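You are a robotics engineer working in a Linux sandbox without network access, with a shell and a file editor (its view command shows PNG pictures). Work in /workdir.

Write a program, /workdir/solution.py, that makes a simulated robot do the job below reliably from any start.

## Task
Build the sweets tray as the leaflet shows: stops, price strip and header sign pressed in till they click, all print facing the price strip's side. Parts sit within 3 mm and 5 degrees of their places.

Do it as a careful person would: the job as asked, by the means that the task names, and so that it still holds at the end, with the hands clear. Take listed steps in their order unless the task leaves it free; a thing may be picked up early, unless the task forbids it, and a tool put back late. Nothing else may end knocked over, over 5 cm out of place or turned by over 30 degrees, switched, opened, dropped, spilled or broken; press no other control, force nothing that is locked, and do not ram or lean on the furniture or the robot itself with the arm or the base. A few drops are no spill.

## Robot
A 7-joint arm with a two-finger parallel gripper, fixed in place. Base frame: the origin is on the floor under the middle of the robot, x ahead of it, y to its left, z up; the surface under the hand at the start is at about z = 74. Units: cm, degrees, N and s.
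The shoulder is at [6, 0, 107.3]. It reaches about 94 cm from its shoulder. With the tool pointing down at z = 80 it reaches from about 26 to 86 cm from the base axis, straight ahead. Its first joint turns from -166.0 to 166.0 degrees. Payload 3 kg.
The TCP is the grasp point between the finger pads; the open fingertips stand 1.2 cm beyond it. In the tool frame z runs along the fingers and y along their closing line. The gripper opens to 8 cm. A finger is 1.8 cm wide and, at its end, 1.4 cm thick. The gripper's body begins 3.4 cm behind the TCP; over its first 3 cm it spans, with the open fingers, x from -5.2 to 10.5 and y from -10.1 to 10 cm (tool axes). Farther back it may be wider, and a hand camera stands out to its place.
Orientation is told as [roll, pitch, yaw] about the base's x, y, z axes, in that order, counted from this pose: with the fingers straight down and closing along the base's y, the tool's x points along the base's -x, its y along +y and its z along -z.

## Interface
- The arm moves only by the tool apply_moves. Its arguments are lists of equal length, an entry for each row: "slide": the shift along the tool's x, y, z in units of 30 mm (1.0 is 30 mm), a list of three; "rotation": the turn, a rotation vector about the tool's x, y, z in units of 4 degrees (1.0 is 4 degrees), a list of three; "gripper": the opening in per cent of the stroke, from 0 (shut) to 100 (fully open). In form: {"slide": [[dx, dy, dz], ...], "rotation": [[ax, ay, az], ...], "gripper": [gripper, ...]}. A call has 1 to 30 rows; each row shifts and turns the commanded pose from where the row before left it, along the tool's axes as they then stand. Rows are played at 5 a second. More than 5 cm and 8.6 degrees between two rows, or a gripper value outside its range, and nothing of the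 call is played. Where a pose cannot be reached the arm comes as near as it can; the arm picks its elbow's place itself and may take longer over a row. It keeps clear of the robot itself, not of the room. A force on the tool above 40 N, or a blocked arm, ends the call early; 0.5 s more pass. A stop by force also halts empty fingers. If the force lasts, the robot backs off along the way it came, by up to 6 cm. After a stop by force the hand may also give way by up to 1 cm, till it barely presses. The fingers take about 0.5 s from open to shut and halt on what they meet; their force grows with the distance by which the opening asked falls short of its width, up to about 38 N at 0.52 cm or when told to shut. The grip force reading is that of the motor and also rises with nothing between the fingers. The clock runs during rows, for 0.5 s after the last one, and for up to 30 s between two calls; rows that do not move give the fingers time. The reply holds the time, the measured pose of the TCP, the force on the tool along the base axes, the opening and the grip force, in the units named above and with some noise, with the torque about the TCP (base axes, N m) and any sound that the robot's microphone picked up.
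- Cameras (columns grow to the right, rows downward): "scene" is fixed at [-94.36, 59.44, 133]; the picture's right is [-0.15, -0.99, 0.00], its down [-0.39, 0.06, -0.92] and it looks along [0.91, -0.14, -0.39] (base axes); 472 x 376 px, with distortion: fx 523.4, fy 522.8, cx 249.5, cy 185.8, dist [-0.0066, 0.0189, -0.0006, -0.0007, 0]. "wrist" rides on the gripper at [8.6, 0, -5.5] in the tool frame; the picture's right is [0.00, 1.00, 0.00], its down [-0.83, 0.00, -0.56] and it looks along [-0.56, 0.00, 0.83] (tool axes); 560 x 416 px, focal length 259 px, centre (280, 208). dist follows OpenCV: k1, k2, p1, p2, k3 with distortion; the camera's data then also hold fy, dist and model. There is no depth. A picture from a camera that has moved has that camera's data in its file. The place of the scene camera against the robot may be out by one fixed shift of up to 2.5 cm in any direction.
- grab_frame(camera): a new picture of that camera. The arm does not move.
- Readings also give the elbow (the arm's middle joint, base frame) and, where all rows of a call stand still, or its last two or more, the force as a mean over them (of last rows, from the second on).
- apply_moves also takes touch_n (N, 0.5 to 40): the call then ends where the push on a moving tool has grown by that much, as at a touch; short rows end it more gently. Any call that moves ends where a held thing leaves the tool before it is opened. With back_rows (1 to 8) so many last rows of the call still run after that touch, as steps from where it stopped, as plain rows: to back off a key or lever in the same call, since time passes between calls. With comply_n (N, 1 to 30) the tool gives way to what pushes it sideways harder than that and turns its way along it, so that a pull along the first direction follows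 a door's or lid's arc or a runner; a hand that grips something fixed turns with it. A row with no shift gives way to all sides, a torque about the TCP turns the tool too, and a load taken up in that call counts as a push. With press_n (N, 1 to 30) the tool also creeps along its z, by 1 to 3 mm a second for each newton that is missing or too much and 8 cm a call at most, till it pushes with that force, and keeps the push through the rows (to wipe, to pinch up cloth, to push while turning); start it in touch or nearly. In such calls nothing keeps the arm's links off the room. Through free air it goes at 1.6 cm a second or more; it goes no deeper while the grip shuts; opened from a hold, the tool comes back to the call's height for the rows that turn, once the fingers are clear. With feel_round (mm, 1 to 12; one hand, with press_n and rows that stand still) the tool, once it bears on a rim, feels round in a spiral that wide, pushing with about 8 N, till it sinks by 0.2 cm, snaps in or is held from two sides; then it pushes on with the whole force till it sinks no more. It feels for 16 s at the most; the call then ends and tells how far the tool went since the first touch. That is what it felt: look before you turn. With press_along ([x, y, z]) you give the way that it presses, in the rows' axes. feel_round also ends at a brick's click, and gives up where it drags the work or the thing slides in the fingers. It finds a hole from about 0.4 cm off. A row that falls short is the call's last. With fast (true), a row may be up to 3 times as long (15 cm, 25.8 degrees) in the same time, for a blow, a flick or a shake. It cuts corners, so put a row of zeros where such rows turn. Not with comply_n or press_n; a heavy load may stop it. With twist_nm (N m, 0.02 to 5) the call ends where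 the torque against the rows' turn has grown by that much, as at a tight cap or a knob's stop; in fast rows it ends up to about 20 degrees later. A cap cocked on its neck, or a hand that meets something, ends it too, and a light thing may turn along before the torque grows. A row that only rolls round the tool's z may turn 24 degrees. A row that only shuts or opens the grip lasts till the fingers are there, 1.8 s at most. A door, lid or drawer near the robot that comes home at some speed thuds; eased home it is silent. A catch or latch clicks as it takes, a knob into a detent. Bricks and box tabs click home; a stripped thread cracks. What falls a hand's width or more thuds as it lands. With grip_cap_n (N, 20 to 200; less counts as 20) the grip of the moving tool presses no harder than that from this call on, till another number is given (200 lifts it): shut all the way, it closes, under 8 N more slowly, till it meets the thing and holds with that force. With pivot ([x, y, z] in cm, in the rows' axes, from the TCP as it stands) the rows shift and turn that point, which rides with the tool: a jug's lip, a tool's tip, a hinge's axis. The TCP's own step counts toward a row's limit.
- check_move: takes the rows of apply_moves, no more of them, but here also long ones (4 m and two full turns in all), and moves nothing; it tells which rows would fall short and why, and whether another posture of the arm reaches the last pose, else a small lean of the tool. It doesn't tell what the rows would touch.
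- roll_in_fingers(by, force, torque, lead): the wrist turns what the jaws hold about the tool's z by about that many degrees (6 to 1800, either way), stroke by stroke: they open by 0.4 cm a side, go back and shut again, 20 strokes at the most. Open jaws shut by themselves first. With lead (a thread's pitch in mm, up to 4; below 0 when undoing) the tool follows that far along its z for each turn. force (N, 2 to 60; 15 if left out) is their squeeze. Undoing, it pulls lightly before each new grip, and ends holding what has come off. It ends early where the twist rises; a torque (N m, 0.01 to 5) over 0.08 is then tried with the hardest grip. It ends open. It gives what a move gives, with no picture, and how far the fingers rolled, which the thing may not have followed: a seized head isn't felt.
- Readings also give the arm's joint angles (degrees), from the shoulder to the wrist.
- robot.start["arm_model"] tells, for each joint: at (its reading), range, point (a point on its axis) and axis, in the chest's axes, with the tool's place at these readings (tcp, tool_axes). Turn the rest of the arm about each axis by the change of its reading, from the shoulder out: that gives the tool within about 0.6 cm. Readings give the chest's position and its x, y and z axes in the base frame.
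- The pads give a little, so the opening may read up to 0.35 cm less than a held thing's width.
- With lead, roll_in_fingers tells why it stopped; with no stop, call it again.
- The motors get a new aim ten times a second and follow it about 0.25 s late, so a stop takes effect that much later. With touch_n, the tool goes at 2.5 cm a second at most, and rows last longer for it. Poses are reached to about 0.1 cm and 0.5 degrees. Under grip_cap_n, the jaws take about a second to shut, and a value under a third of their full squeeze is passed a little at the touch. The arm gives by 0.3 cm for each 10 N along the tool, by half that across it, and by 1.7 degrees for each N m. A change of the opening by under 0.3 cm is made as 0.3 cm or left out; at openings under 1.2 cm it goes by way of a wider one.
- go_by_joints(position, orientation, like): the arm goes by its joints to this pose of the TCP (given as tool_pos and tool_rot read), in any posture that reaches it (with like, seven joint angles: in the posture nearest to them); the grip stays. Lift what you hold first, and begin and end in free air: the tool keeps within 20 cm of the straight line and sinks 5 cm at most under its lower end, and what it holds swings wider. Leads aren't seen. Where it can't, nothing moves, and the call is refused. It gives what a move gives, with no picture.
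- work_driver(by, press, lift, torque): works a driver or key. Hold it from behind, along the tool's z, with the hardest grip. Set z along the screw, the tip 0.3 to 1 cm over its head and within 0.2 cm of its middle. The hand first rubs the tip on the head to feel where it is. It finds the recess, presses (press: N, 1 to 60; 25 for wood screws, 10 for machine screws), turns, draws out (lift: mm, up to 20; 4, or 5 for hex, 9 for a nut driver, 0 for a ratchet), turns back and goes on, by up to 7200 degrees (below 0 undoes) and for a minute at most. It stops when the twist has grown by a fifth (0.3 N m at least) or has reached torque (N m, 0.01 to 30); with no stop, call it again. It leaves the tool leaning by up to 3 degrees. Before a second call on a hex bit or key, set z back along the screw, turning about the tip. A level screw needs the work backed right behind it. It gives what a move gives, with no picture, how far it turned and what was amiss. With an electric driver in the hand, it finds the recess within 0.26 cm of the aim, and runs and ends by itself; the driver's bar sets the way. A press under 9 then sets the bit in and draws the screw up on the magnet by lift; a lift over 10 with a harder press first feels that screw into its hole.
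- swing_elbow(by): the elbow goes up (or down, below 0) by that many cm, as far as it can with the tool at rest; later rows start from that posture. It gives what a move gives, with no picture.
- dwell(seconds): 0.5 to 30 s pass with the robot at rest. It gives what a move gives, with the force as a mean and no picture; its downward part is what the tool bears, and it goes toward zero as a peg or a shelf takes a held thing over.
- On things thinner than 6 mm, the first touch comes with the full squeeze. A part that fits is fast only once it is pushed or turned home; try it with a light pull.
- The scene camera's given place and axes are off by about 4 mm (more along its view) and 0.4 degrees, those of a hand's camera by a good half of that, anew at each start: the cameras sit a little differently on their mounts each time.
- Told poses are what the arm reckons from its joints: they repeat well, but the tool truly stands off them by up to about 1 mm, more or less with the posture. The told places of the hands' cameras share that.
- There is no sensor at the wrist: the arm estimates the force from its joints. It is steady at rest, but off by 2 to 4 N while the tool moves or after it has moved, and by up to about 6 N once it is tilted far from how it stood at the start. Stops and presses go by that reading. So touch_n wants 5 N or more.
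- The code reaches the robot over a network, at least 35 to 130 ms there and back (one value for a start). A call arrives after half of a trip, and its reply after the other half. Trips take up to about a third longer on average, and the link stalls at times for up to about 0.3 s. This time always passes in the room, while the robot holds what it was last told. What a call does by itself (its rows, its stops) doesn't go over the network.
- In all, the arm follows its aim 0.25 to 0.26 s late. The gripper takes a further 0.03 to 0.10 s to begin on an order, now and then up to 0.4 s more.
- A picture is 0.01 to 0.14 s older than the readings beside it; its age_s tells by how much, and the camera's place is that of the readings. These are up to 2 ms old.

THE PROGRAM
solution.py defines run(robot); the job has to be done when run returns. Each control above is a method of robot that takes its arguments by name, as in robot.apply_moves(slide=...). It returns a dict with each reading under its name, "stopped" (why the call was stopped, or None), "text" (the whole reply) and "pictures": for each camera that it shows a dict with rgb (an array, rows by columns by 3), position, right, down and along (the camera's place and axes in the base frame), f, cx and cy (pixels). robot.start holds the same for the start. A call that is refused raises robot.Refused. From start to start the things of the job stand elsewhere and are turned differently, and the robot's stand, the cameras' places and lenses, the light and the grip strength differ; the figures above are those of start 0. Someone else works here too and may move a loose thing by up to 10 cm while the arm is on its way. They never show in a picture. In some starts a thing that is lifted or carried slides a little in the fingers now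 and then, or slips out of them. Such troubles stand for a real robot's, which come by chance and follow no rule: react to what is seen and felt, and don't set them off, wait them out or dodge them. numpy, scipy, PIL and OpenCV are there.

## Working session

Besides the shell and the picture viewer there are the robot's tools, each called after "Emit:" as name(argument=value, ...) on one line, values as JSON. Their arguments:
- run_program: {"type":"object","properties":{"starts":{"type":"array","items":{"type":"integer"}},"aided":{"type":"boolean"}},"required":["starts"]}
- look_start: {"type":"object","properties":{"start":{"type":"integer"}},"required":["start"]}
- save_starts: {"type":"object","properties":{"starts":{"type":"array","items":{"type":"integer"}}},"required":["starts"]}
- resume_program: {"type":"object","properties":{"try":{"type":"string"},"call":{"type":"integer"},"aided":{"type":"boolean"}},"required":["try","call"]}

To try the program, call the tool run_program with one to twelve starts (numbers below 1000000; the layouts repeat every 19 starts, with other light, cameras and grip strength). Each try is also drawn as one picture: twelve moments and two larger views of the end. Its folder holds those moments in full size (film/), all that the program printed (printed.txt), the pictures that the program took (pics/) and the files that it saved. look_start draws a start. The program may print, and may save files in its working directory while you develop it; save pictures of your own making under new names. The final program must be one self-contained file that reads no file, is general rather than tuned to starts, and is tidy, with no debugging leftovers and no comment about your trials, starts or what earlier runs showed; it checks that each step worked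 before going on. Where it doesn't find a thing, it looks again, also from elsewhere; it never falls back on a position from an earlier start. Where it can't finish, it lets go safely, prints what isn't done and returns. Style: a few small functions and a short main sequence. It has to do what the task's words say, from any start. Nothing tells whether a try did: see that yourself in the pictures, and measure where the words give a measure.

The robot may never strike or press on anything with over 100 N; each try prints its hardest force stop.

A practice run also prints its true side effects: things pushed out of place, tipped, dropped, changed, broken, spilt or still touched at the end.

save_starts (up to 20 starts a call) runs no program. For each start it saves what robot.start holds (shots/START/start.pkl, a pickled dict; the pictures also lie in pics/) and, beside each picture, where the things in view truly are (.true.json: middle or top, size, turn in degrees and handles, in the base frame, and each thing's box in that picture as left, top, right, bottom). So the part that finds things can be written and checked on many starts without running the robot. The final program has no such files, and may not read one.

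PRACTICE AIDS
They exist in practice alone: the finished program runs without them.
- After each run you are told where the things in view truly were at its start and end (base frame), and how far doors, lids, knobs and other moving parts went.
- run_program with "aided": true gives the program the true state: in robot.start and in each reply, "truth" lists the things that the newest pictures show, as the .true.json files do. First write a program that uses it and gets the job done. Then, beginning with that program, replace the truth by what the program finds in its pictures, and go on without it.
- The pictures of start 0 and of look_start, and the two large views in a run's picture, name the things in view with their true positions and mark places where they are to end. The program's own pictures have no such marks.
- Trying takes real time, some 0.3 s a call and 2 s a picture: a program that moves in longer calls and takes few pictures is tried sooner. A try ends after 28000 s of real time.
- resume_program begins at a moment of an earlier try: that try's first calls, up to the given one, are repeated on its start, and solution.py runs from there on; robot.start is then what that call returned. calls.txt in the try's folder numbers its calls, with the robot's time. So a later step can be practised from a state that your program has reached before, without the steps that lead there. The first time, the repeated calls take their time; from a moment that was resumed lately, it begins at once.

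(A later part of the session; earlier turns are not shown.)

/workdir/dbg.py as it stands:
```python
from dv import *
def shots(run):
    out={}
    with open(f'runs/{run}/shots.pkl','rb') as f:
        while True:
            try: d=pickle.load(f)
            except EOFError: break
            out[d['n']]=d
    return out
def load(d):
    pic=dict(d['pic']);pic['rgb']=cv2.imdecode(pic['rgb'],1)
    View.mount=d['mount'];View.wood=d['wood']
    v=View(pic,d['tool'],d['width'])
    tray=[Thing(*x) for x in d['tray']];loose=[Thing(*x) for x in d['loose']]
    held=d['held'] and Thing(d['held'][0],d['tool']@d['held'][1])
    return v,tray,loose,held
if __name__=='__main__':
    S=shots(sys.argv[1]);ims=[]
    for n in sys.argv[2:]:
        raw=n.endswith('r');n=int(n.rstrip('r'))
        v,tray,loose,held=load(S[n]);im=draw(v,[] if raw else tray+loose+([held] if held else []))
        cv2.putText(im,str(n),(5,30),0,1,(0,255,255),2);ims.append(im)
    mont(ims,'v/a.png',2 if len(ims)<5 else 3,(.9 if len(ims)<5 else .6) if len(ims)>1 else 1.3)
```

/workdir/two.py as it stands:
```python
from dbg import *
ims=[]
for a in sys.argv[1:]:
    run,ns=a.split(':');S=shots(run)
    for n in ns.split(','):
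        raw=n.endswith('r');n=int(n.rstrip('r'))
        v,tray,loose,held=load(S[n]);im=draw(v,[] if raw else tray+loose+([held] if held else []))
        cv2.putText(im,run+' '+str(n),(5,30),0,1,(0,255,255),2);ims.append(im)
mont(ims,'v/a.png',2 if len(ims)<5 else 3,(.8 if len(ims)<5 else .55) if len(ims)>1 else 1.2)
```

Emit:
run_program(starts=[1934,4001,4002,4003,4004,4005,4006,4007], aided=true)

```text
start 1934: the program ran to its end; ended at 1702 s after 1021 calls; force stops 0; side effects: none; picture: runs/031_start1934/film.png
truly, at the start (base frame, cm): display tray base middle [70.2, -12.9, 75.5], turned 180.0 degrees; narrow notched rail middle [52.7, -4.3, 74.8], turned -90.0 degrees; wide notched rail middle [45.1, -8.2, 74.8], turned -85.0 degrees; lane divider middle [75.8, 9.4, 77.1], turned -12.0 degrees; lane divider middle [57.4, 18.5, 77.1], turned 20.0 degrees; lane divider middle [87.3, 29.9, 77.1], turned 170.0 degrees; lane divider middle [76.7, 25.1, 77.1], turned 126.0 degrees; spring pusher middle [61.4, -29.1, 76.9], turned 96.0 degrees; price tag middle [56.0, -51.6, 75.8], turned 114.0 degrees; spring pusher middle [59.5, -36.9, 76.9], turned 82.0 degrees; price tag middle [45.7, -29.3, 75.8], turned -105.0 degrees; spring pusher middle [68.6, -47.8, 76.9], turned 93.0 degrees; price tag middle [55.1, -45.1, 75.8], turned 115.0 degrees; front stop middle [68.0, 16.3, 74.5], turned 176.0 degrees; front stop middle [63.7, 30.1, 74.5], turned -132.0 degrees; front stop middle [66.1, 4.7, 74.5], turned 157.0 degrees
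truly, at the end (base frame, cm): display tray base middle [70.2, -12.9, 75.5], turned 180.0 degrees; narrow notched rail middle [70.3, -18.8, 76.6], turned 0.0 degrees; wide notched rail middle [67.9, -9.7, 77.3], turned -180.0 degrees; lane divider middle [75.8, 9.4, 77.1], turned -12.0 degrees; lane divider middle [57.4, 18.5, 77.1], turned 20.0 degrees; lane divider middle [87.3, 29.9, 77.1], turned 170.0 degrees; lane divider middle [76.7, 25.1, 77.1], turned 126.0 degrees; spring pusher middle [61.4, -29.1, 76.9], turned 96.0 degrees; price tag middle [56.0, -51.6, 75.8], turned 114.0 degrees; spring pusher middle [59.5, -36.9, 76.9], turned 82.0 degrees; price tag middle [45.7, -29.3, 75.8], turned -105.0 degrees; spring pusher middle [68.6, -47.8, 76.9], turned 93.0 degrees; price tag middle [55.1, -45.1, 75.8], turned 115.0 degrees; front stop middle [68.0, 16.3, 74.5], turned 176.0 degrees; front stop middle [63.7, 30.1, 74.5], turned -132.0 degrees; front stop middle [66.1, 4.7, 74.5], turned 157.0 degrees

start 4001: the program ran to its end; ended at 1958 s after 1150 calls; force stops 0; side effects: none; picture: runs/031_start4001/film.png
truly, at the start (base frame, cm): display tray base middle [54.3, 47.3, 75.5], turned -45.0 degrees; narrow notched rail middle [43.7, 36.6, 74.8], turned -45.0 degrees; wide notched rail middle [44.3, 28.8, 74.8], turned -47.0 degrees; lane divider middle [32.0, 57.1, 77.1], turned -51.0 degrees; lane divider middle [19.5, 60.4, 77.1], turned -14.0 degrees; lane divider middle [30.3, 69.5, 77.1], turned -37.0 degrees; lane divider middle [30.4, 79.3, 77.1], turned 152.0 degrees; spring pusher middle [63.1, 29.5, 76.9], turned -43.0 degrees; price tag middle [64.6, 11.6, 75.8], turned -42.0 degrees; spring pusher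 middle [74.2, 26.9, 76.9], turned 144.0 degrees; price tag middle [91.6, 23.8, 75.8], turned -103.0 degrees; spring pusher middle [74.5, 16.5, 76.9], turned -48.0 degrees; price tag middle [82.6, 8.7, 75.8], turned 48.0 degrees; front stop middle [46.4, 69.5, 74.5], turned 154.0 degrees; front stop middle [40.9, 75.3, 74.5], turned 95.0 degrees; front stop middle [32.4, 48.5, 74.5], turned -153.0 degrees
truly, at the end (base frame, cm): display tray base middle [54.3, 47.3, 75.5], turned -45.0 degrees; narrow notched rail middle [58.4, 51.5, 76.6], turned -45.0 degrees; wide notched rail middle [49.9, 43.0, 76.6], turned -45.0 degrees; lane divider middle [47.1, 55.0, 78.9], turned 135.0 degrees; lane divider middle [51.9, 50.2, 79.0], turned 135.0 degrees; lane divider middle [51.7, 47.9, 80.4], turned 144.0 degrees; lane divider middle [57.0, 45.2, 78.9], turned -45.0 degrees; spring pusher middle [54.6, 47.6, 78.7], turned -45.0 degrees; price tag middle [64.6, 11.6, 75.8], turned -42.0 degrees; spring pusher middle [59.5, 42.7, 78.7], turned -45.0 degrees; price tag middle [91.6, 23.8, 75.8], turned -103.0 degrees; spring pusher middle [49.6, 52.6, 78.7], turned -45.0 degrees; price tag middle [82.6, 8.7, 75.8], turned 48.0 degrees; front stop middle [46.4, 69.5, 74.5], turned 154.0 degrees; front stop middle [40.9, 75.3, 74.5], turned 95.0 degrees; front stop middle [32.4, 48.5, 74.5], turned -153.0 degrees

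start 4002: the program ran to its end; ended at 1681 s after 929 calls; force stops 0; side effects: none; picture: runs/031_start4002/film.png
truly, at the start (base frame, cm): display tray base middle [71.8, -10.0, 75.5], turned -90.0 degrees; narrow notched rail middle [56.8, -10.0, 74.8], turned -90.0 degrees; wide notched rail middle [50.7, -9.5, 74.8], turned -94.0 degrees; lane divider middle [56.9, 23.2, 77.1], turned -4.0 degrees; lane divider middle [76.3, 10.8, 77.1], turned -94.0 degrees; lane divider middle [48.6, 13.8, 77.1], turned -174.0 degrees; lane divider middle [75.7, 30.7, 77.1], turned 122.0 degrees; spring pusher middle [64.0, -36.6, 76.9], turned -90.0 degrees; price tag middle [75.4, -30.6, 75.8], turned -106.0 degrees; spring pusher middle [67.2, -51.2, 76.9], turned 94.0 degrees; price tag middle [64.8, -28.2, 75.8], turned -18.0 degrees; spring pusher middle [53.1, -50.0, 76.9], turned -144.0 degrees; price tag middle [50.6, -27.2, 75.8], turned 98.0 degrees; front stop middle [68.4, 41.1, 74.5], turned -101.0 degrees; front stop middle [79.6, 18.7, 74.5], turned -77.0 degrees; front stop middle [65.9, 19.9, 74.5], turned 103.0 degrees
truly, at the end (base frame, cm): display tray base middle [71.8, -10.0, 75.5], turned -90.0 degrees; narrow notched rail middle [77.8, -10.1, 76.6], turned 90.0 degrees; wide notched rail middle [65.6, -10.1, 76.6], turned -90.0 degrees; lane divider middle [72.3, -6.6, 78.9], turned -90.0 degrees; lane divider middle [72.3, 0.5, 78.9], turned 90.0 degrees; lane divider middle [72.3, -20.6, 78.9], turned -90.0 degrees; lane divider middle [72.1, -13.5, 78.9], turned -90.0 degrees; spring pusher middle [72.3, -17.1, 78.7], turned -90.0 degrees; price tag middle [62.3, -3.0, 78.4], turned -90.0 degrees; spring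 pusher middle [72.2, -3.1, 78.7], turned -90.0 degrees; price tag middle [62.3, -10.0, 78.4], turned -90.0 degrees; spring pusher middle [72.2, -10.0, 78.7], turned -90.0 degrees; price tag middle [62.3, -17.0, 78.4], turned -90.0 degrees; front stop middle [64.7, -3.1, 78.6], turned 90.0 degrees; front stop middle [64.6, -10.1, 78.6], turned 90.0 degrees; front stop middle [64.6, -17.1, 78.6], turned 90.0 degrees

start 4003: the program ran to its end; ended at 1478 s after 670 calls; force stops 43, the hardest at 53 N; side effects: none; picture: runs/031_start4003/film.png
truly, at the start (base frame, cm): display tray base middle [54.3, 40.2, 75.5], turned -45.0 degrees; narrow notched rail middle [40.4, 54.6, 74.8], turned -142.0 degrees; wide notched rail middle [45.7, 22.8, 74.8], turned -31.0 degrees; lane divider middle [24.9, 48.6, 77.1], turned 128.0 degrees; lane divider middle [35.3, 58.9, 77.1], turned -50.0 degrees; lane divider middle [30.3, 65.7, 77.1], turned -11.0 degrees; lane divider middle [25.5, 77.0, 77.1], turned 145.0 degrees; spring pusher middle [88.6, 30.6, 76.9], turned 124.0 degrees; price tag middle [57.1, 7.1, 75.8], turned -67.0 degrees; spring pusher middle [74.7, 6.3, 76.9], turned 155.0 degrees; price tag middle [83.4, 13.3, 75.8], turned -178.0 degrees; spring pusher middle [66.9, 19.9, 76.9], turned -130.0 degrees; price tag middle [65.4, 10.4, 75.8], turned 168.0 degrees; front stop middle [12.9, 68.3, 74.5], turned 171.0 degrees; front stop middle [19.5, 60.8, 74.5], turned 61.0 degrees; front stop middle [43.2, 68.2, 74.5], turned -90.0 degrees
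truly, at the end (base frame, cm): display tray base middle [54.3, 40.2, 75.5], turned -45.0 degrees; narrow notched rail middle [58.5, 44.4, 76.6], turned 135.0 degrees; wide notched rail middle [49.9, 35.8, 76.6], turned -45.0 degrees; lane divider middle [33.6, 56.5, 77.1], turned -44.0 degrees; lane divider middle [76.8, -5.8, 77.1], turned -44.0 degrees; lane divider middle [47.1, 47.8, 78.9], turned 135.0 degrees; lane divider middle [25.5, 77.0, 77.1], turned 145.0 degrees; spring pusher middle [59.6, 35.6, 78.7], turned -45.0 degrees; price tag middle [57.1, 7.1, 75.8], turned -67.0 degrees; spring pusher middle [49.7, 45.5, 78.7], turned -45.0 degrees; price tag middle [83.4, 13.3, 75.8], turned -178.0 degrees; spring pusher middle [54.7, 40.6, 78.7], turned -45.0 degrees; price tag middle [65.4, 10.4, 75.8], turned 168.0 degrees; front stop middle [12.9, 68.3, 74.5], turned 171.0 degrees; front stop middle [19.5, 60.8, 74.5], turned 61.0 degrees; price strip middle [15.8, 43.9, 74.9], turned -46.0 degrees

start 4004: the program ran to its end; ended at 1541 s after 816 calls; force stops 0; side effects: none; picture: runs/031_start4004/film.png
truly, at the start (base frame, cm): display tray base middle [47.2, 40.2, 75.5], turned -45.0 degrees; narrow notched rail middle [36.8, 29.5, 74.8], turned -44.0 degrees; wide notched rail middle [32.7, 24.5, 74.8], turned -41.0 degrees; lane divider middle [30.9, 52.7, 77.1], turned 129.0 degrees; lane divider middle [38.1, 63.1, 77.1], turned 42.0 degrees; lane divider middle [26.6, 60.2, 77.1], turned 122.0 degrees; lane divider middle [9.3, 71.9, 77.1], turned -10.0 degrees; spring pusher middle [49.1, 13.6, 76.9], turned -28.0 degrees; price tag middle [62.5, 28.5, 75.8], turned 18.0 degrees; spring pusher middle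 [62.6, 14.5, 76.9], turned 139.0 degrees; price tag middle [59.9, 2.1, 75.8], turned -17.0 degrees; spring pusher middle [75.5, 5.1, 76.9], turned 27.0 degrees; price tag middle [62.3, -4.8, 75.8], turned -149.0 degrees; front stop middle [28.1, 83.0, 74.5], turned 69.0 degrees; front stop middle [21.8, 68.0, 74.5], turned -10.0 degrees; front stop middle [19.0, 47.0, 74.5], turned 154.0 degrees
truly, at the end (base frame, cm): display tray base middle [47.2, 40.2, 75.5], turned -45.0 degrees; narrow notched rail middle [51.5, 44.4, 76.6], turned -45.0 degrees; wide notched rail middle [42.9, 35.9, 76.6], turned -45.0 degrees; lane divider middle [54.9, 33.1, 78.9], turned -45.0 degrees; lane divider middle [40.1, 47.9, 78.9], turned -45.0 degrees; lane divider middle [45.1, 43.0, 78.9], turned -45.0 degrees; lane divider middle [50.1, 38.0, 78.9], turned -45.0 degrees; spring pusher middle [52.5, 35.6, 78.7], turned -45.0 degrees; price tag middle [62.5, 28.5, 75.8], turned 18.0 degrees; spring pusher middle [42.6, 45.4, 78.7], turned -45.0 degrees; price tag middle [59.9, 2.1, 75.8], turned -17.0 degrees; spring pusher middle [47.6, 40.5, 78.7], turned -45.0 degrees; price tag middle [62.3, -4.8, 75.8], turned -149.0 degrees; front stop middle [46.9, 30.5, 79.2], turned 134.0 degrees; front stop middle [42.2, 35.2, 78.6], turned -45.0 degrees; front stop middle [37.2, 40.1, 78.6], turned -45.0 degrees

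start 4005: the program ran to its end; ended at 1590 s after 901 calls; force stops 0; side effects: none; picture: runs/031_start4005/film.png
truly, at the start (base frame, cm): display tray base middle [70.2, -12.9, 75.5], turned 180.0 degrees; narrow notched rail middle [52.7, -4.3, 74.8], turned -90.0 degrees; wide notched rail middle [45.1, -8.2, 74.8], turned -85.0 degrees; lane divider middle [75.8, 9.4, 77.1], turned -12.0 degrees; lane divider middle [57.4, 18.5, 77.1], turned 20.0 degrees; lane divider middle [87.3, 29.9, 77.1], turned 170.0 degrees; lane divider middle [76.7, 25.1, 77.1], turned 126.0 degrees; spring pusher middle [61.4, -29.1, 76.9], turned 96.0 degrees; price tag middle [56.0, -51.6, 75.8], turned 114.0 degrees; spring pusher middle [59.5, -36.9, 76.9], turned 82.0 degrees; price tag middle [45.7, -29.3, 75.8], turned -105.0 degrees; spring pusher middle [68.6, -47.8, 76.9], turned 93.0 degrees; price tag middle [55.1, -45.1, 75.8], turned 115.0 degrees; front stop middle [68.0, 16.3, 74.5], turned 176.0 degrees; front stop middle [63.7, 30.1, 74.5], turned -132.0 degrees; front stop middle [66.1, 4.7, 74.5], turned 157.0 degrees
truly, at the end (base frame, cm): display tray base middle [70.2, -12.9, 75.5], turned 180.0 degrees; narrow notched rail middle [64.5, -14.7, 76.8], turned -8.0 degrees; wide notched rail middle [70.3, -6.7, 76.6], turned 180.0 degrees; lane divider middle [75.8, 9.4, 77.1], turned -12.0 degrees; lane divider middle [57.4, 18.5, 77.1], turned 20.0 degrees; lane divider middle [87.3, 29.9, 77.1], turned 170.0 degrees; lane divider middle [76.7, 25.1, 77.1], turned 126.0 degrees; spring pusher middle [61.4, -29.1, 76.9], turned 96.0 degrees; price tag middle [56.0, -51.6, 75.8], turned 114.0 degrees; spring pusher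 middle [59.5, -36.9, 76.9], turned 82.0 degrees; price tag middle [45.7, -29.3, 75.8], turned -105.0 degrees; spring pusher middle [68.6, -47.8, 76.9], turned 93.0 degrees; price tag middle [55.1, -45.1, 75.8], turned 115.0 degrees; front stop middle [68.0, 16.3, 74.5], turned 176.0 degrees; front stop middle [63.7, 30.1, 74.5], turned -132.0 degrees; front stop middle [66.1, 4.7, 74.5], turned 157.0 degrees

start 4006: the program ran to its end; ended at 1157 s after 610 calls; force stops 0; side effects: none; picture: runs/031_start4006/film.png
truly, at the start (base frame, cm): display tray base middle [54.3, 33.1, 75.5], turned -45.0 degrees; narrow notched rail middle [43.1, 23.6, 74.8], turned -45.0 degrees; wide notched rail middle [39.0, 17.6, 74.8], turned -49.0 degrees; lane divider middle [43.2, 53.6, 77.1], turned 27.0 degrees; lane divider middle [59.7, 49.5, 77.1], turned -140.0 degrees; lane divider middle [28.4, 51.1, 77.1], turned -16.0 degrees; lane divider middle [31.8, 75.8, 77.1], turned 143.0 degrees; spring pusher middle [63.1, 14.1, 76.9], turned -24.0 degrees; price tag middle [65.1, 6.6, 75.8], turned 33.0 degrees; spring pusher middle [86.7, 7.0, 76.9], turned 31.0 degrees; price tag middle [62.5, -3.8, 75.8], turned 177.0 degrees; spring pusher middle [77.7, -1.3, 76.9], turned -42.0 degrees; price tag middle [77.2, 12.2, 75.8], turned -131.0 degrees; front stop middle [15.0, 59.5, 74.5], turned 41.0 degrees; front stop middle [32.4, 38.3, 74.5], turned 173.0 degrees; front stop middle [42.6, 72.7, 74.5], turned 160.0 degrees
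truly, at the end (base frame, cm): display tray base middle [54.3, 33.1, 75.5], turned -45.0 degrees; narrow notched rail middle [58.5, 37.3, 76.6], turned -45.0 degrees; wide notched rail middle [49.9, 28.8, 76.6], turned -45.0 degrees; lane divider middle [62.0, 25.9, 78.9], turned 135.0 degrees; lane divider middle [52.1, 35.9, 78.9], turned 135.0 degrees; lane divider middle [47.2, 40.8, 78.9], turned -45.0 degrees; lane divider middle [57.0, 30.9, 78.9], turned 135.0 degrees; spring pusher middle [54.5, 33.4, 78.7], turned -45.0 degrees; price tag middle [42.6, 31.3, 78.4], turned -45.0 degrees; spring pusher middle [59.5, 28.4, 78.7], turned -45.0 degrees; price tag middle [47.5, 26.4, 78.4], turned -45.0 degrees; spring pusher middle [49.6, 38.3, 78.7], turned -45.0 degrees; price tag middle [52.5, 21.4, 78.4], turned -45.0 degrees; front stop middle [44.3, 33.1, 78.6], turned -45.0 degrees; front stop middle [49.2, 28.1, 78.6], turned -45.0 degrees; front stop middle [54.1, 23.2, 78.6], turned -45.0 degrees

start 4007: the program ran to its end; ended at 3555 s after 1947 calls; force stops 0; side effects: none; picture: runs/031_start4007/film.png
truly, at the start (base frame, cm): display tray base middle [50.8, 43.7, 75.5], turned -45.0 degrees; narrow notched rail middle [40.2, 33.1, 74.8], turned -45.0 degrees; wide notched rail middle [43.4, 21.6, 74.8], turned -39.0 degrees; lane divider middle [37.9, 75.7, 77.1], turned 47.0 degrees; lane divider middle [25.8, 56.5, 77.1], turned -44.0 degrees; lane divider middle [25.3, 62.7, 77.1], turned -44.0 degrees; lane divider middle [26.5, 71.7, 77.1], turned -54.0 degrees; spring pusher middle [63.6, 25.9, 76.9], turned -48.0 degrees; price tag middle [77.3, 0.6, 75.8], turned -156.0 degrees; spring pusher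 middle [65.1, 18.4, 76.9], turned -45.0 degrees; price tag middle [69.1, 5.0, 75.8], turned -56.0 degrees; spring pusher middle [81.5, 13.5, 76.9], turned -120.0 degrees; price tag middle [56.0, 10.0, 75.8], turned -95.0 degrees; front stop middle [10.7, 50.7, 74.5], turned 102.0 degrees; front stop middle [15.2, 63.8, 74.5], turned 137.0 degrees; front stop middle [17.7, 79.6, 74.5], turned -58.0 degrees
truly, at the end (base frame, cm): display tray base middle [50.8, 43.7, 75.5], turned -45.0 degrees; narrow notched rail middle [54.9, 48.0, 76.6], turned -45.0 degrees; wide notched rail middle [46.4, 39.4, 76.6], turned -45.0 degrees; lane divider middle [53.5, 41.6, 78.9], turned -45.0 degrees; lane divider middle [58.4, 36.5, 78.9], turned 135.0 degrees; lane divider middle [48.5, 46.5, 78.9], turned -45.0 degrees; lane divider middle [43.6, 51.4, 78.9], turned -45.0 degrees; spring pusher middle [51.0, 44.0, 78.7], turned -45.0 degrees; price tag middle [39.0, 41.9, 78.4], turned -45.0 degrees; spring pusher middle [56.0, 39.0, 78.7], turned -45.0 degrees; price tag middle [44.0, 36.9, 78.4], turned -45.0 degrees; spring pusher middle [46.1, 49.0, 78.7], turned -45.0 degrees; price tag middle [48.9, 32.0, 78.4], turned -45.0 degrees; front stop middle [45.7, 38.7, 78.6], turned -45.0 degrees; front stop middle [50.6, 33.7, 78.6], turned 135.0 degrees; front stop middle [40.7, 43.7, 78.6], turned 135.0 degrees
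```

```bash
cd /workdir && for s in 1934 4005; do echo == $s; grep -vE "travel|^ *$|twist|aimed|gripped|LOST|dragged|on it" runs/031_start$s/printed.txt | cut -c1-170 | sed -n '/TESTDROP/,$p' | head -32; done
```

```text
== 1934
[  208 p28] TESTDROP wide rail back [2.17 2.69 0.  ] height 3.8
[  214 p28] TROUBLE  []
Trying again: test drop.
[  236 p32]   detect wide rail 2 [1.79 0.68 0.3 ]
[  236 p32]   found wide rail [ 68.   -9.2  83.3 179.2   0.    0.    1. ] None err [0.1 0.5 6. ] tilt 0/21
[  255 p36]   detect wide rail 2 [1.72 0.57 0.3 ]
[  297 p46]   detect wide rail 4 [1.77 0.62 0.26]
[  297 p46]   found wide rail [ 70.2  -6.6  76.6 180.   -0.    0.    1. ] ('wide rail', 0, -6.15, 0) err [ 2.3  3.1 -0.7] tilt 0/21
[  323 p50]   see strip show 0.41 paint 0.92 edges 0.86 moved 0.31 0.0 False 
[  323 p50]   detect wide rail 2 [1.56 0.62 0.24]
[  323 p50] MOVE narrow rail [52.6 -4.3 74.8 90.1 -0.  -0.   1. ] cost 8.5 grip [-9.2  0.   2. ] 2.0 lean 0 skew (0, 0) ('narrow rail', 0, 5.9, 0)
[  355 p53]   in hand [-0.03  0.16 -0.08 -0.07 -0.32 -0.18] [1.08 0.93 0.94 0.78]  w 1.91 err [0.  0.2 0. ] tilt 0/0
[  357 p54]   in hand [ 0.    0.17 -0.06 -0.03 -0.08 -0.24] [0.99 0.87 0.91 0.71]  w 1.91 err [0.  0.1 0. ] tilt 0/0
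[  361 p54]   inserted left 0.02 False [ 0.01  0.02  0.03  0.05 -0.06 -0.01] [-4.3, 2.5, 6.5] []
[  365 p55]   check narrow rail [-0.01  0.01  0.01 -0.    0.01  0.14] [2.86 0.93 0.93] [2.89 0.97 0.93]
[  384 p59]   detect wide rail 2 None
[  429 p69]   detect wide rail 8 [1.73 0.58 0.25]
[  429 p69]   found wide rail [  70.2   -6.6   76.6 -179.9   -0.     0.     1. ] ('wide rail', 0, -6.15, 0) err [ 2.3  3.1 -0.7] tilt 0/21
[  457 p73]   see strip show 0.40 paint 0.93 edges 0.86 moved 0.32 0.0 False 
[  457 p73]   detect wide rail 2 [1.5  0.62 0.24]
[  457 p73] TROUBLE  []
Trying again: the wide rail is not to be found.
[  476 p77]   detect wide rail 2 None
[  516 p87]   detect wide rail 3 [1.78 0.75 0.27]
[  516 p87]   found wide rail [  69.9   -6.9   76.5 -179.6    0.     0.1   -1. ] None err [ 2.   2.8 -0.8] tilt 174/21
[  546 p91]   detect wide rail 2 [1.61 0.63 0.26]
[  546 p91] TROUBLE  []
Trying again: the wide rail is not to be found.
[  567 p95]   detect wide rail 2 [1.78 0.75 0.27]
[  567 p95]   found wide rail [  70.    -7.1   76.5 -179.4    0.     0.1   -1. ] None err [ 2.1  2.6 -0.8] tilt 174/21
[  588 p99]   detect wide rail 2 [1.61 0.63 0.27]
[  633 p109]   see strip show 0.47 paint 0.81 edges 0.87 moved 0.30 0.0 False 
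== 4005
[  161 p23] TESTDROP narrow rail back [ 3.92 -0.77  0.  ] height 3.8
[  167 p23] TROUBLE  []
Trying again: test drop.
[  189 p27]   detect narrow rail 3 None
[  232 p37]   detect narrow rail 5 None
[  232 p37] TROUBLE  []
Trying again: the narrow rail is not to be found.
[  256 p41]   detect narrow rail 3 None
[  298 p51]   detect narrow rail 9 [2.32 0.76 0.66]
[  298 p51]   found narrow rail [ 59.4 -16.2  76.7  -0.   -0.   -1.   -0. ] None err [-6.9  0.1 -0.1] tilt 91/90
[  326 p55]   detect narrow rail 7 [2.33 0.72 0.61]
[  326 p55]   found narrow rail [ 59.4 -16.2  76.8  -0.1  -0.   -1.   -0. ] None err [-6.9  0.1  0. ] tilt 91/90
[  326 p55] PUSH narrow rail [ 59.4 -16.2  76.8  -0.1  -0.   -1.   -0. ] [-19.34  56.52  78.63  -0.     0.    92.44] [-0.05 -2.5   1.84] [-2.5   4.33  0.  ]
[  352 p56]   pushed [-2.45  4.19 -0.15] [-1.6, 0.8, 0.2] []
[  373 p60]   detect narrow rail 3 None
[  392 p64]   detect narrow rail 4 None
[  432 p74]   detect narrow rail 9 [2.21 0.75 0.61]
[  432 p74]   found narrow rail [ 59.4 -13.1  76.7 -13.2  -0.   -1.   -0. ] None err [-6.8  1.8 -0.1] tilt 90/90
[  458 p78]   detect narrow rail 7 [2.29 0.71 0.62]
[  458 p78]   found narrow rail [ 59.4 -13.1  76.8 -13.2  -0.   -1.   -0. ] None err [-6.8  1.8  0. ] tilt 90/90
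[  458 p78] PUSH narrow rail [ 59.4 -13.1  76.8 -13.2  -0.   -1.   -0. ] [-11.55  53.96  77.87   0.    -0.   -92.28] [-0.52  2.34  1.06] [-4.33 -2.5   0.  ]
[  495 p79]   pushed [-4.28 -2.46 -0.09] [0.1, 1.9, 0.3] []
[  513 p83]   detect narrow rail 4 None
[  530 p87]   detect narrow rail 3 None
[  566 p97]   detect narrow rail 8 [2.31 0.76 0.67]
[  566 p97]   found narrow rail [ 58.7 -15.4  76.7  -3.   -0.   -1.   -0. ] None err [-6.9  0.4 -0.1] tilt 91/90
[  593 p101]   detect narrow rail 7 [2.33 0.71 0.62]
[  593 p101]   found narrow rail [ 58.7 -15.4  76.8  -3.   -0.   -1.   -0. ] None err [-6.9  0.4  0. ] tilt 91/90
[  593 p101] PUSH narrow rail [ 58.7 -15.4  76.8  -3.   -0.   -1.   -0. ] [-18.72  55.52  78.62  -0.     0.    92.45] [-0.09 -2.45  1.84] [-2.5   4.33  0.  ]
[  623 p102]   pushed [-2.5   4.25 -0.1 ] [-1.5, 1.1, 0.3] []
[  640 p106]   detect narrow rail 3 None
[  665 p110]   detect narrow rail 3 None
```

```bash
cd /workdir && sed -n '1,/MOVE/p' runs/031_start1934/printed.txt | grep -v travel | cut -c1-130 | tail -32
```

```text
[   52 p12]   detect wide rail 7 [2.49 0.9  0.6 ]
[   52 p12]   found wide rail [ 45.4  -7.7  74.8 -84.5  -0.    0.    1. ] None err [0.3 0.5 0. ] tilt 0/0
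[   52 p12]   detect pusher 10 [2.47 0.84 0.65]
[   52 p12]   found pusher [ 59.7 -36.6  76.9  82.4  -0.   -0.    1. ] None err [0.2 0.3 0. ] tilt 0/0
[   52 p12]   detect pusher 7 [2.46 0.81 0.65]
[   52 p12]   found pusher [ 68.8 -47.6  76.9  93.4  -0.   -0.    1. ] None err [0.2 0.2 0. ] tilt 0/0
[   52 p12]   detect pusher 3 [2.44 0.81 0.63]
[   52 p12]   found pusher [ 61.6 -28.7  76.9  96.1  -0.   -0.    1. ] None err [0.2 0.4 0. ] tilt 0/0
[   52 p12]   detect carton 7 [1.71 0.07 0.65]
[   52 p12]   found carton [ 99.5 -60.3  78.9 -98.2   0.    0.    1. ] None 
[   52 p12]   detect stop 24 [2.48 0.86 0.62]
[   52 p12]   found stop [  63.5   30.6   74.5 -132.2    0.     1.    -0.1] None err [-0.2  0.5  0. ] tilt 98/97
[   52 p12]   detect stop 16 [2.44 0.87 0.57]
[   52 p12]   found stop [ 68.   16.8  74.5 176.6   0.    1.   -0.1] None err [0.  0.5 0. ] tilt 98/97
[   52 p12]   detect stop 8 [2.35 0.86 0.5 ]
[   52 p12]   found stop [ 66.2   5.1  74.5 157.2  -0.    1.   -0.1] None err [0.1 0.4 0. ] tilt 98/97
[   52 p12]   detect yellow tag 2 [2.42 0.76 0.66]
[   52 p12]   found yellow tag [ 56.3 -51.4  75.8 113.4  -0.   -0.    1. ] None err [0.3 0.2 0. ] tilt 0/0
[   52 p12]   detect green tag 2 [2.33 0.65 0.68]
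[   52 p12]   found green tag [  45.9  -29.    75.8 -105.3   -0.    -0.     1. ] None err [0.2 0.3 0. ] tilt 0/0
[   52 p12]   detect blue tag 2 [2.38 0.72 0.66]
[   52 p12]   found blue tag [ 55.4 -44.8  75.8 114.4   0.    0.    1. ] None err [0.3 0.3 0. ] tilt 0/0
[   52 p12]   detect divider 8 [2.57 0.97 0.69]
[   52 p12]   found divider [ 76.8  25.7  77.1 126.4   0.    0.    1. ] None err [0.1 0.6 0. ] tilt 0/0
[   52 p12]   detect divider 8 [2.52 0.89 0.63]
[   52 p12]   found divider [ 76.1   9.9  77.1 -13.6   0.    0.    1. ] None err [0.3 0.5 0. ] tilt 0/0
[   52 p12]   detect divider 8 [2.42 0.83 0.6 ]
[   52 p12]   found divider [57.4 19.  77.1 21.4  0.  -0.   1. ] None err [0.  0.5 0. ] tilt 0/0
[   52 p12]   detect divider 8 [2.1  0.81 0.46]
[   52 p12]   found divider [ 88.9  30.1  77.1 -25.5   0.    0.    1. ] None err [1.6 0.2 0. ] tilt 0/0
[   89 p16] mount [-0.15 -0.14  0.28] [ 0.09 -0.15 -0.15]
[   89 p16] MOVE wide rail [ 45.1  -8.   74.8 -84.5   0.    0.    1. ] cost 7.9 grip [-2.2  0.   2. ] 4.1 lean 16 skew (0, 0) ('wi
```

```bash
cd /workdir && export OMP_NUM_THREADS=1 OPENBLAS_NUM_THREADS=1 && python two.py 031_start1934:29r,30r,48r 031_start4005:24r,25r,53r
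```

```text
(no output)
```

View /workdir/v/a.png

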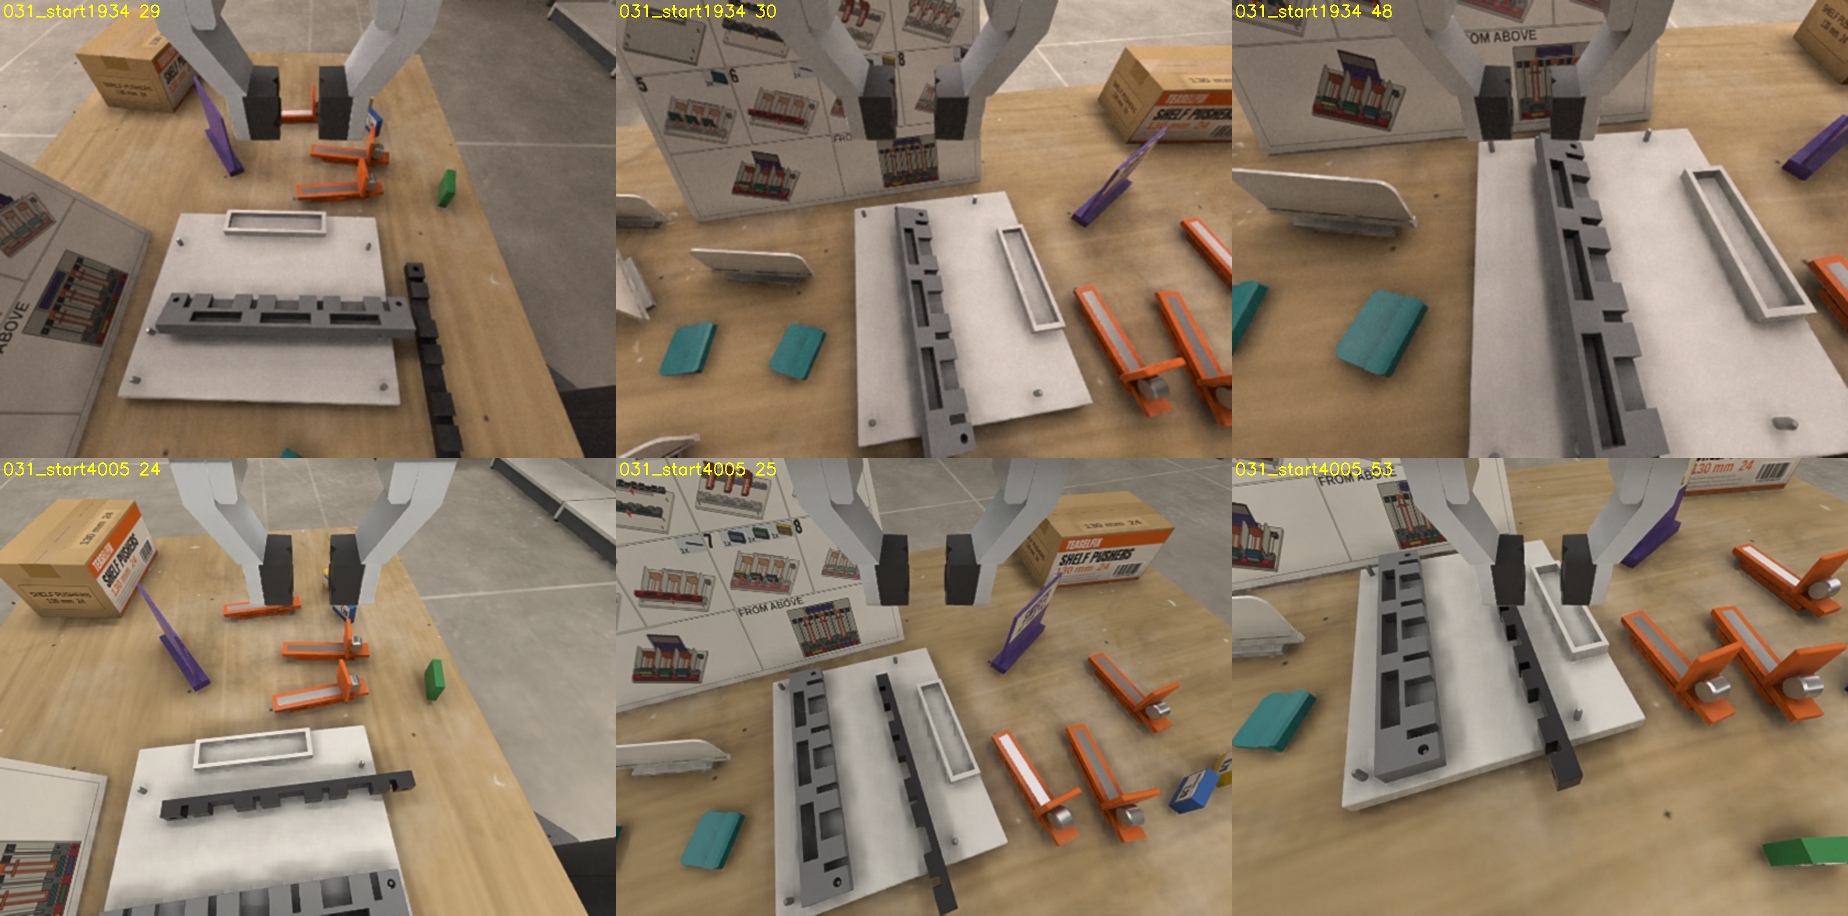

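```bash
cd /workdir && for s in 4001 4003 4004; do echo == $s; grep -vE "travel|^ *$|twist|aimed|gripped|LOST|dragged|on it|in hand|check|inserted|TROUBLE  \[\]" runs/031_start$s/printed.txt | cut -c1-160 | sed -n '/TESTDROP/,$p' | head -34; done
```

```text
== 4001
[  368 p53] TESTDROP divider back [-6.03 -0.27  0.  ] height 8.2
Trying again: test drop.
[  395 p57]   detect divider 5 [2.08 0.84 0.25]
[  395 p57]   found divider [ 61.9  40.2  78.9 135.   -0.   -0.    1. ] ('divider', 10.5, 0.4, 0) err [10.2 -7.6 -1.6] tilt 0/18
[  420 p61]   detect divider 8 [2.14 0.88 0.26]
[  464 p71]   detect divider 18 [2.07 0.76 0.32]
[  464 p71]   found divider [ 56.9  45.1  78.9 -45.    0.    0.    1. ] ('divider', 3.5, 0.4, 0) err [ 5.2 -2.7 -1.6] tilt 0/18
[  493 p75]   detect divider 5 [2.04 0.79 0.27]
[  493 p75] MOVE divider [ 30.3  79.3  77.1 -28.5   0.    0.    1. ] cost 4.9 grip [0.  0.  5.3] 0.3 lean 16 skew (0, 0) ('divider', 3.5, 0.4, 0)
[  559 p84]   detect divider 4 [2.14 0.91 0.23]
[  559 p84]   found divider [ 61.9  40.2  78.9 135.   -0.   -0.    1. ] ('divider', 10.5, 0.4, 0) err [ 4.9 -5.   0. ] tilt 0/0
[  583 p88]   detect divider 3 [2.13 0.87 0.26]
[  627 p98]   detect divider 13 [2.06 0.84 0.22]
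[  627 p98]   found divider [ 61.9  40.2  78.9 -45.    0.    0.    1. ] ('divider', 10.5, 0.4, 0) err [ 4.9 -5.   0. ] tilt 0/0
[  655 p102]   detect divider 3 [2.15 0.88 0.28]
Trying again: the divider is not to be found.
[  676 p106]   detect divider 9 [2.11 0.94 0.28]
[  676 p106]   found divider [ 61.9  40.2  80.4 133.9  -0.    0.    1. ] None err [ 4.9 -5.   1.5] tilt 2/0
[  700 p110]   detect divider 7 [2.19 0.9  0.29]
[  750 p120]   detect divider 16 [2.08 0.78 0.3 ]
[  750 p120]   found divider [ 61.6  40.   80.4 133.7  -0.    0.    1. ] None err [ 4.6 -5.2  1.5] tilt 2/0
[  779 p124]   detect divider 6 [2.19 0.91 0.29]
Trying again: the divider is not to be found.
[  801 p128]   detect divider 9 [2.22 0.94 0.29]
[  801 p128]   found divider [ 61.8  40.1  80.4 133.8  -0.    0.    1. ] None err [ 4.8 -5.1  1.5] tilt 2/0
[  824 p132]   detect divider 6 [2.19 0.9  0.29]
[  867 p142]   detect divider 13 [2.09 0.78 0.31]
[  867 p142]   found divider [ 61.5  40.   80.4 134.   -0.    0.    1. ] None err [ 4.5 -5.2  1.5] tilt 2/0
[  895 p146]   detect divider 5 [2.2 0.9 0.3]
Trying again: the divider is not to be found.
[  919 p150]   detect divider 9 [2.22 0.93 0.28]
[  919 p150]   found divider [ 61.8  40.1  80.5 133.7  -0.    0.    1. ] None err [ 4.8 -5.1  1.6] tilt 2/0
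[  942 p154]   detect divider 6 [2.19 0.9  0.29]
[  988 p164]   detect divider 15 [2.09 0.79 0.31]
== 4003
[  385 p57] TESTDROP divider back [-0.35  0.01 -0.  ] height 7.8
Trying again: test drop.
[  413 p61]   detect divider 14 [2.23 0.98 0.46]
[  413 p61]   found divider [ 47.   48.   78.9 135.    0.   -0.    1. ] ('divider', -10.5, 0.4, 0) err [ 0.1 -0.3 -0.8] tilt 0/0
[  437 p65]   detect divider 9 [2.06 0.79 0.28]
[  480 p75]   detect divider 21 [2.25 0.91 0.34]
[  480 p75]   found divider [ 61.9  33.2  78.8 135.    0.   -0.    1. ] ('divider', 10.5, 0.4, 0) err [ 15.  -15.1  -0.9] tilt 0/0
[  512 p79]   detect divider 9 [2.09 0.85 0.24]
[  512 p79] MOVE divider [ 35.3  59.1  77.1 130.3   0.    0.    1. ] cost 3.6 grip [0.  0.  4.2] 0.3 lean 0 skew (0, 0) ('divider', -10.5, 0.4, 0)
[  567 p83]   feel round [0.0, 1.2, 8.6] []
[  567 p83]   then left 6.21
[  588 p84]   feel round [-1.2, 2.1, 7.6] ['stops so far: 1, the hardest at 42 N']
[  588 p84]   then left 5.97
[  590 p84] TROUBLE  ['stops so far: 2, the hardest at 42 N', 'stopped in row 6: the force on the tool passed its limit at 42 N (the readings are from after the
Trying again: the divider does not go into its seat.
[  601 p85]   set down False [-1.0, 0.4, 5.1] 0.25
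[  605 p85]   found divider [ 38.   57.   77.1 -45.    0.    0.    1. ] None err [ 0.   0.  -3.2] tilt 0/1
[  605 p86] MOVE divider [ 37.9  56.8  77.1 -45.1   0.    0.    1. ] cost 3.6 grip [0.  0.  4.2] 0.3 lean 0 skew (0, 0) ('divider', -10.5, 0.4, 0)
[  656 p90]   feel round [0.4, 0.0, 7.8] ['stops so far: 3, the hardest at 42 N']
[  656 p90]   then left 5.97
[  678 p91]   feel round [-1.4, -1.2, 6.7] ['stops so far: 4, the hardest at 42 N']
[  678 p91]   then left 6.23
[  680 p91] TROUBLE  ['stops so far: 5, the hardest at 42 N', 'stopped in row 6: the force on the tool passed its limit at 42 N (the readings are from after the
Trying again: the divider does not go into its seat.
[  692 p92]   set down True [2.4, 1.1, 0.7] -0.1
[  696 p92]   found divider [ 77.   -5.5  77.1 -45.    0.    0.    1. ] None err [ 0.   0.1 -2.8] tilt 0/2
[  696 p93] MOVE divider [ 76.9  -5.5  77.1 -44.9   0.    0.    1. ] cost 3.6 grip [0.  0.  5.3] 0.3 lean 0 skew (0, 0) ('divider', -10.5, 0.4, 0)
[  741 p97]   feel round [1.2, 0.7, 6.6] ['stops so far: 8, the hardest at 47 N']
[  741 p97]   then left 5.03
[  766 p98]   feel round [1.8, 1.7, 5.6] ['stops so far: 12, the hardest at 47 N']
[  766 p98]   then left 5.23
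[  768 p98] TROUBLE  ['stops so far: 13, the hardest at 47 N', 'stopped in row 7: the force on the tool passed its limit at 47 N (the readings are from after th
Trying again: the divider does not go into its seat.
[  782 p99]   set down False [1.5, 2.5, 3.7] -0.05
== 4004
[  366 p53] TESTDROP divider back [-0.02 -0.    0.  ] height 7.699999999999999
Trying again: test drop.
[  389 p57]   detect divider 10 [2.25 0.96 0.79]
[  389 p57]   found divider [ 50.   37.9  78.9 -45.    0.    0.    1. ] ('divider', 3.5, 0.4, 0) err [-0.1 -0.1  0. ] tilt 0/0
[  410 p61]   detect divider 11 [2.66 0.97 0.83]
[  410 p61]   found divider [ 50.   38.   78.9 -45.    0.    0.    1. ] ('divider', 3.5, 0.4, 0) err [-0.1  0.   0. ] tilt 0/0
[  410 p61] MOVE divider [ 30.9  52.6  77.1 128.5  -0.    0.    1. ] cost 4.4 grip [0.  0.  5.3] 0.3 lean 0 skew (0, 0) ('divider', 10.5, 0.4, 0)
[  452 p66] MOVE stop [ 18.9  47.   74.5 153.6   0.    1.   -0.1] cost 13.6 grip [0.   1.33 3.2 ] 5.0 lean 34 skew (0, 0) ('stage', array([0., 0., 1.]))
[  490 p69]   set down False [-2.1, -2.1, 4.9] -0.06
[  494 p69]   found stop [29.  56.5 76.3 90.   0.   0.   1. ] None err [ 0.1  0.  -2.6] tilt 0/1
[  494 p70] MOVE stop [29.1 56.5 76.3 90.   0.   0.   1. ] cost 3.7 grip [0.  0.  3.6] 0.33 lean 0 skew (0, 0) ('stop', -7.0, -7.15, 0.5)
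[  531 p74]   press 22 -0.08 [-0.1, -1.2, 1.7] ['heard: snap', "stopped in row 8: the force on the tool changed by as much as was asked; the commanded pose now 
[  535 p75] MOVE stop [21.8 68.  74.5 -9.9  0.   1.  -0.1] cost 18.2 grip [0.   0.87 1.  ] 5.0 lean 2 skew (0, 0) ('stage', array([ 0.  ,  0.99, -0.13]))
[  573 p78]   set down True [-0.1, -1.3, 0.4] -0.0
[  576 p78]   found stop [ 21.5  52.   74.5 180.    0.    1.   -0.1] None err [ 0.   0.  -2.5] tilt 98/97
[  576 p79] MOVE stop [  21.5   52.    74.5 -180.     0.     1.    -0.1] cost 13.7 grip [0.   1.33 3.2 ] 5.0 lean 34 skew (0, 0) ('stage', array([0., 0., 1.]))
[  613 p82]   set down False [5.4, 0.3, 2.9] -0.03
[  616 p82]   found stop [  16.    68.    76.3 -135.     0.     0.     1. ] None err [ 0.   0.  -2.7] tilt 0/1
[  616 p83] MOVE stop [  16.    68.    76.3 -135.3    0.     0.     1. ] cost 3.8 grip [0.  0.  3.6] 0.33 lean 0 skew (0, 0) ('stop', 0.0, -7.15, 0.5)
[  662 p87]   press 22 -0.12 [-1.8, -2.2, 0.4] ['heard: snap', "stopped in row 8: the force on the tool changed by as much as was asked; the commanded pose now 
[  666 p88] DRAG stop [28.1 83.1 74.5 69.2 -0.   1.  -0.1] [ 74.28  84.51  76.28  16.     0.24 180.85] [ 0.84 -1.75  1.8 ] [-0. -5.  0.]
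[  720 p93]   detect stop 16 [2.89 0.94 0.95]
[  720 p93]   found stop [  28.    82.9   74.5 -110.9    0.    -1.    -0.1] None err [-0.1  0.   0. ] tilt 98/97
[  720 p93] DRAG stop [  28.    82.9   74.5 -110.9    0.    -1.    -0.1] [ 76.12  84.58  77.09  16.    -0.28 178.99] [-1.74 -0.75  2.62] [-0. -5.  0.]
[  774 p98]   detect stop 16 [2.9  0.96 0.94]
[  774 p98]   found stop [  28.4   78.2   74.5 -106.3    0.    -1.    -0.1] None err [-0.1  0.   0. ] tilt 98/97
[  774 p98] DRAG stop [  28.4   78.2   74.5 -106.3    0.    -1.    -0.1] [73.42 82.79 76.48 16.    0.17 90.59] [1.22 1.14 2.01] [-2.5  -4.33  0.  ]
[  827 p103]   detect stop 16 [2.88 0.97 0.91]
[  827 p103]   found stop [  26.3   74.9   74.5 -106.5    0.    -1.    -0.1] None err [0. 0. 0.] tilt 98/97
[  827 p103] MOVE stop [  26.3   74.9   74.5 -106.5    0.    -1.    -0.1] cost 13.6 grip [ 0.   -1.33  3.2 ] 5.0 lean 34 skew (0, 0) ('stage', array([0., 0., 1.
[  865 p106]   set down False [2.9, -3.0, -1.2] -0.05
[  868 p106]   found stop [20.5 59.  76.3 90.   0.   0.   1. ] None err [ 0.1  0.  -2.7] tilt 0/1
[  868 p107] MOVE stop [20.5 59.  76.3 90.1  0.   0.   1. ] cost 3.7 grip [0.  0.  3.6] 0.33 lean 0 skew (0, 0) ('stop', 7.0, -7.15, 0.5)
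[  895 p109] TESTDROP stop back [-1.35  0.06  0.  ] height 7.6
```

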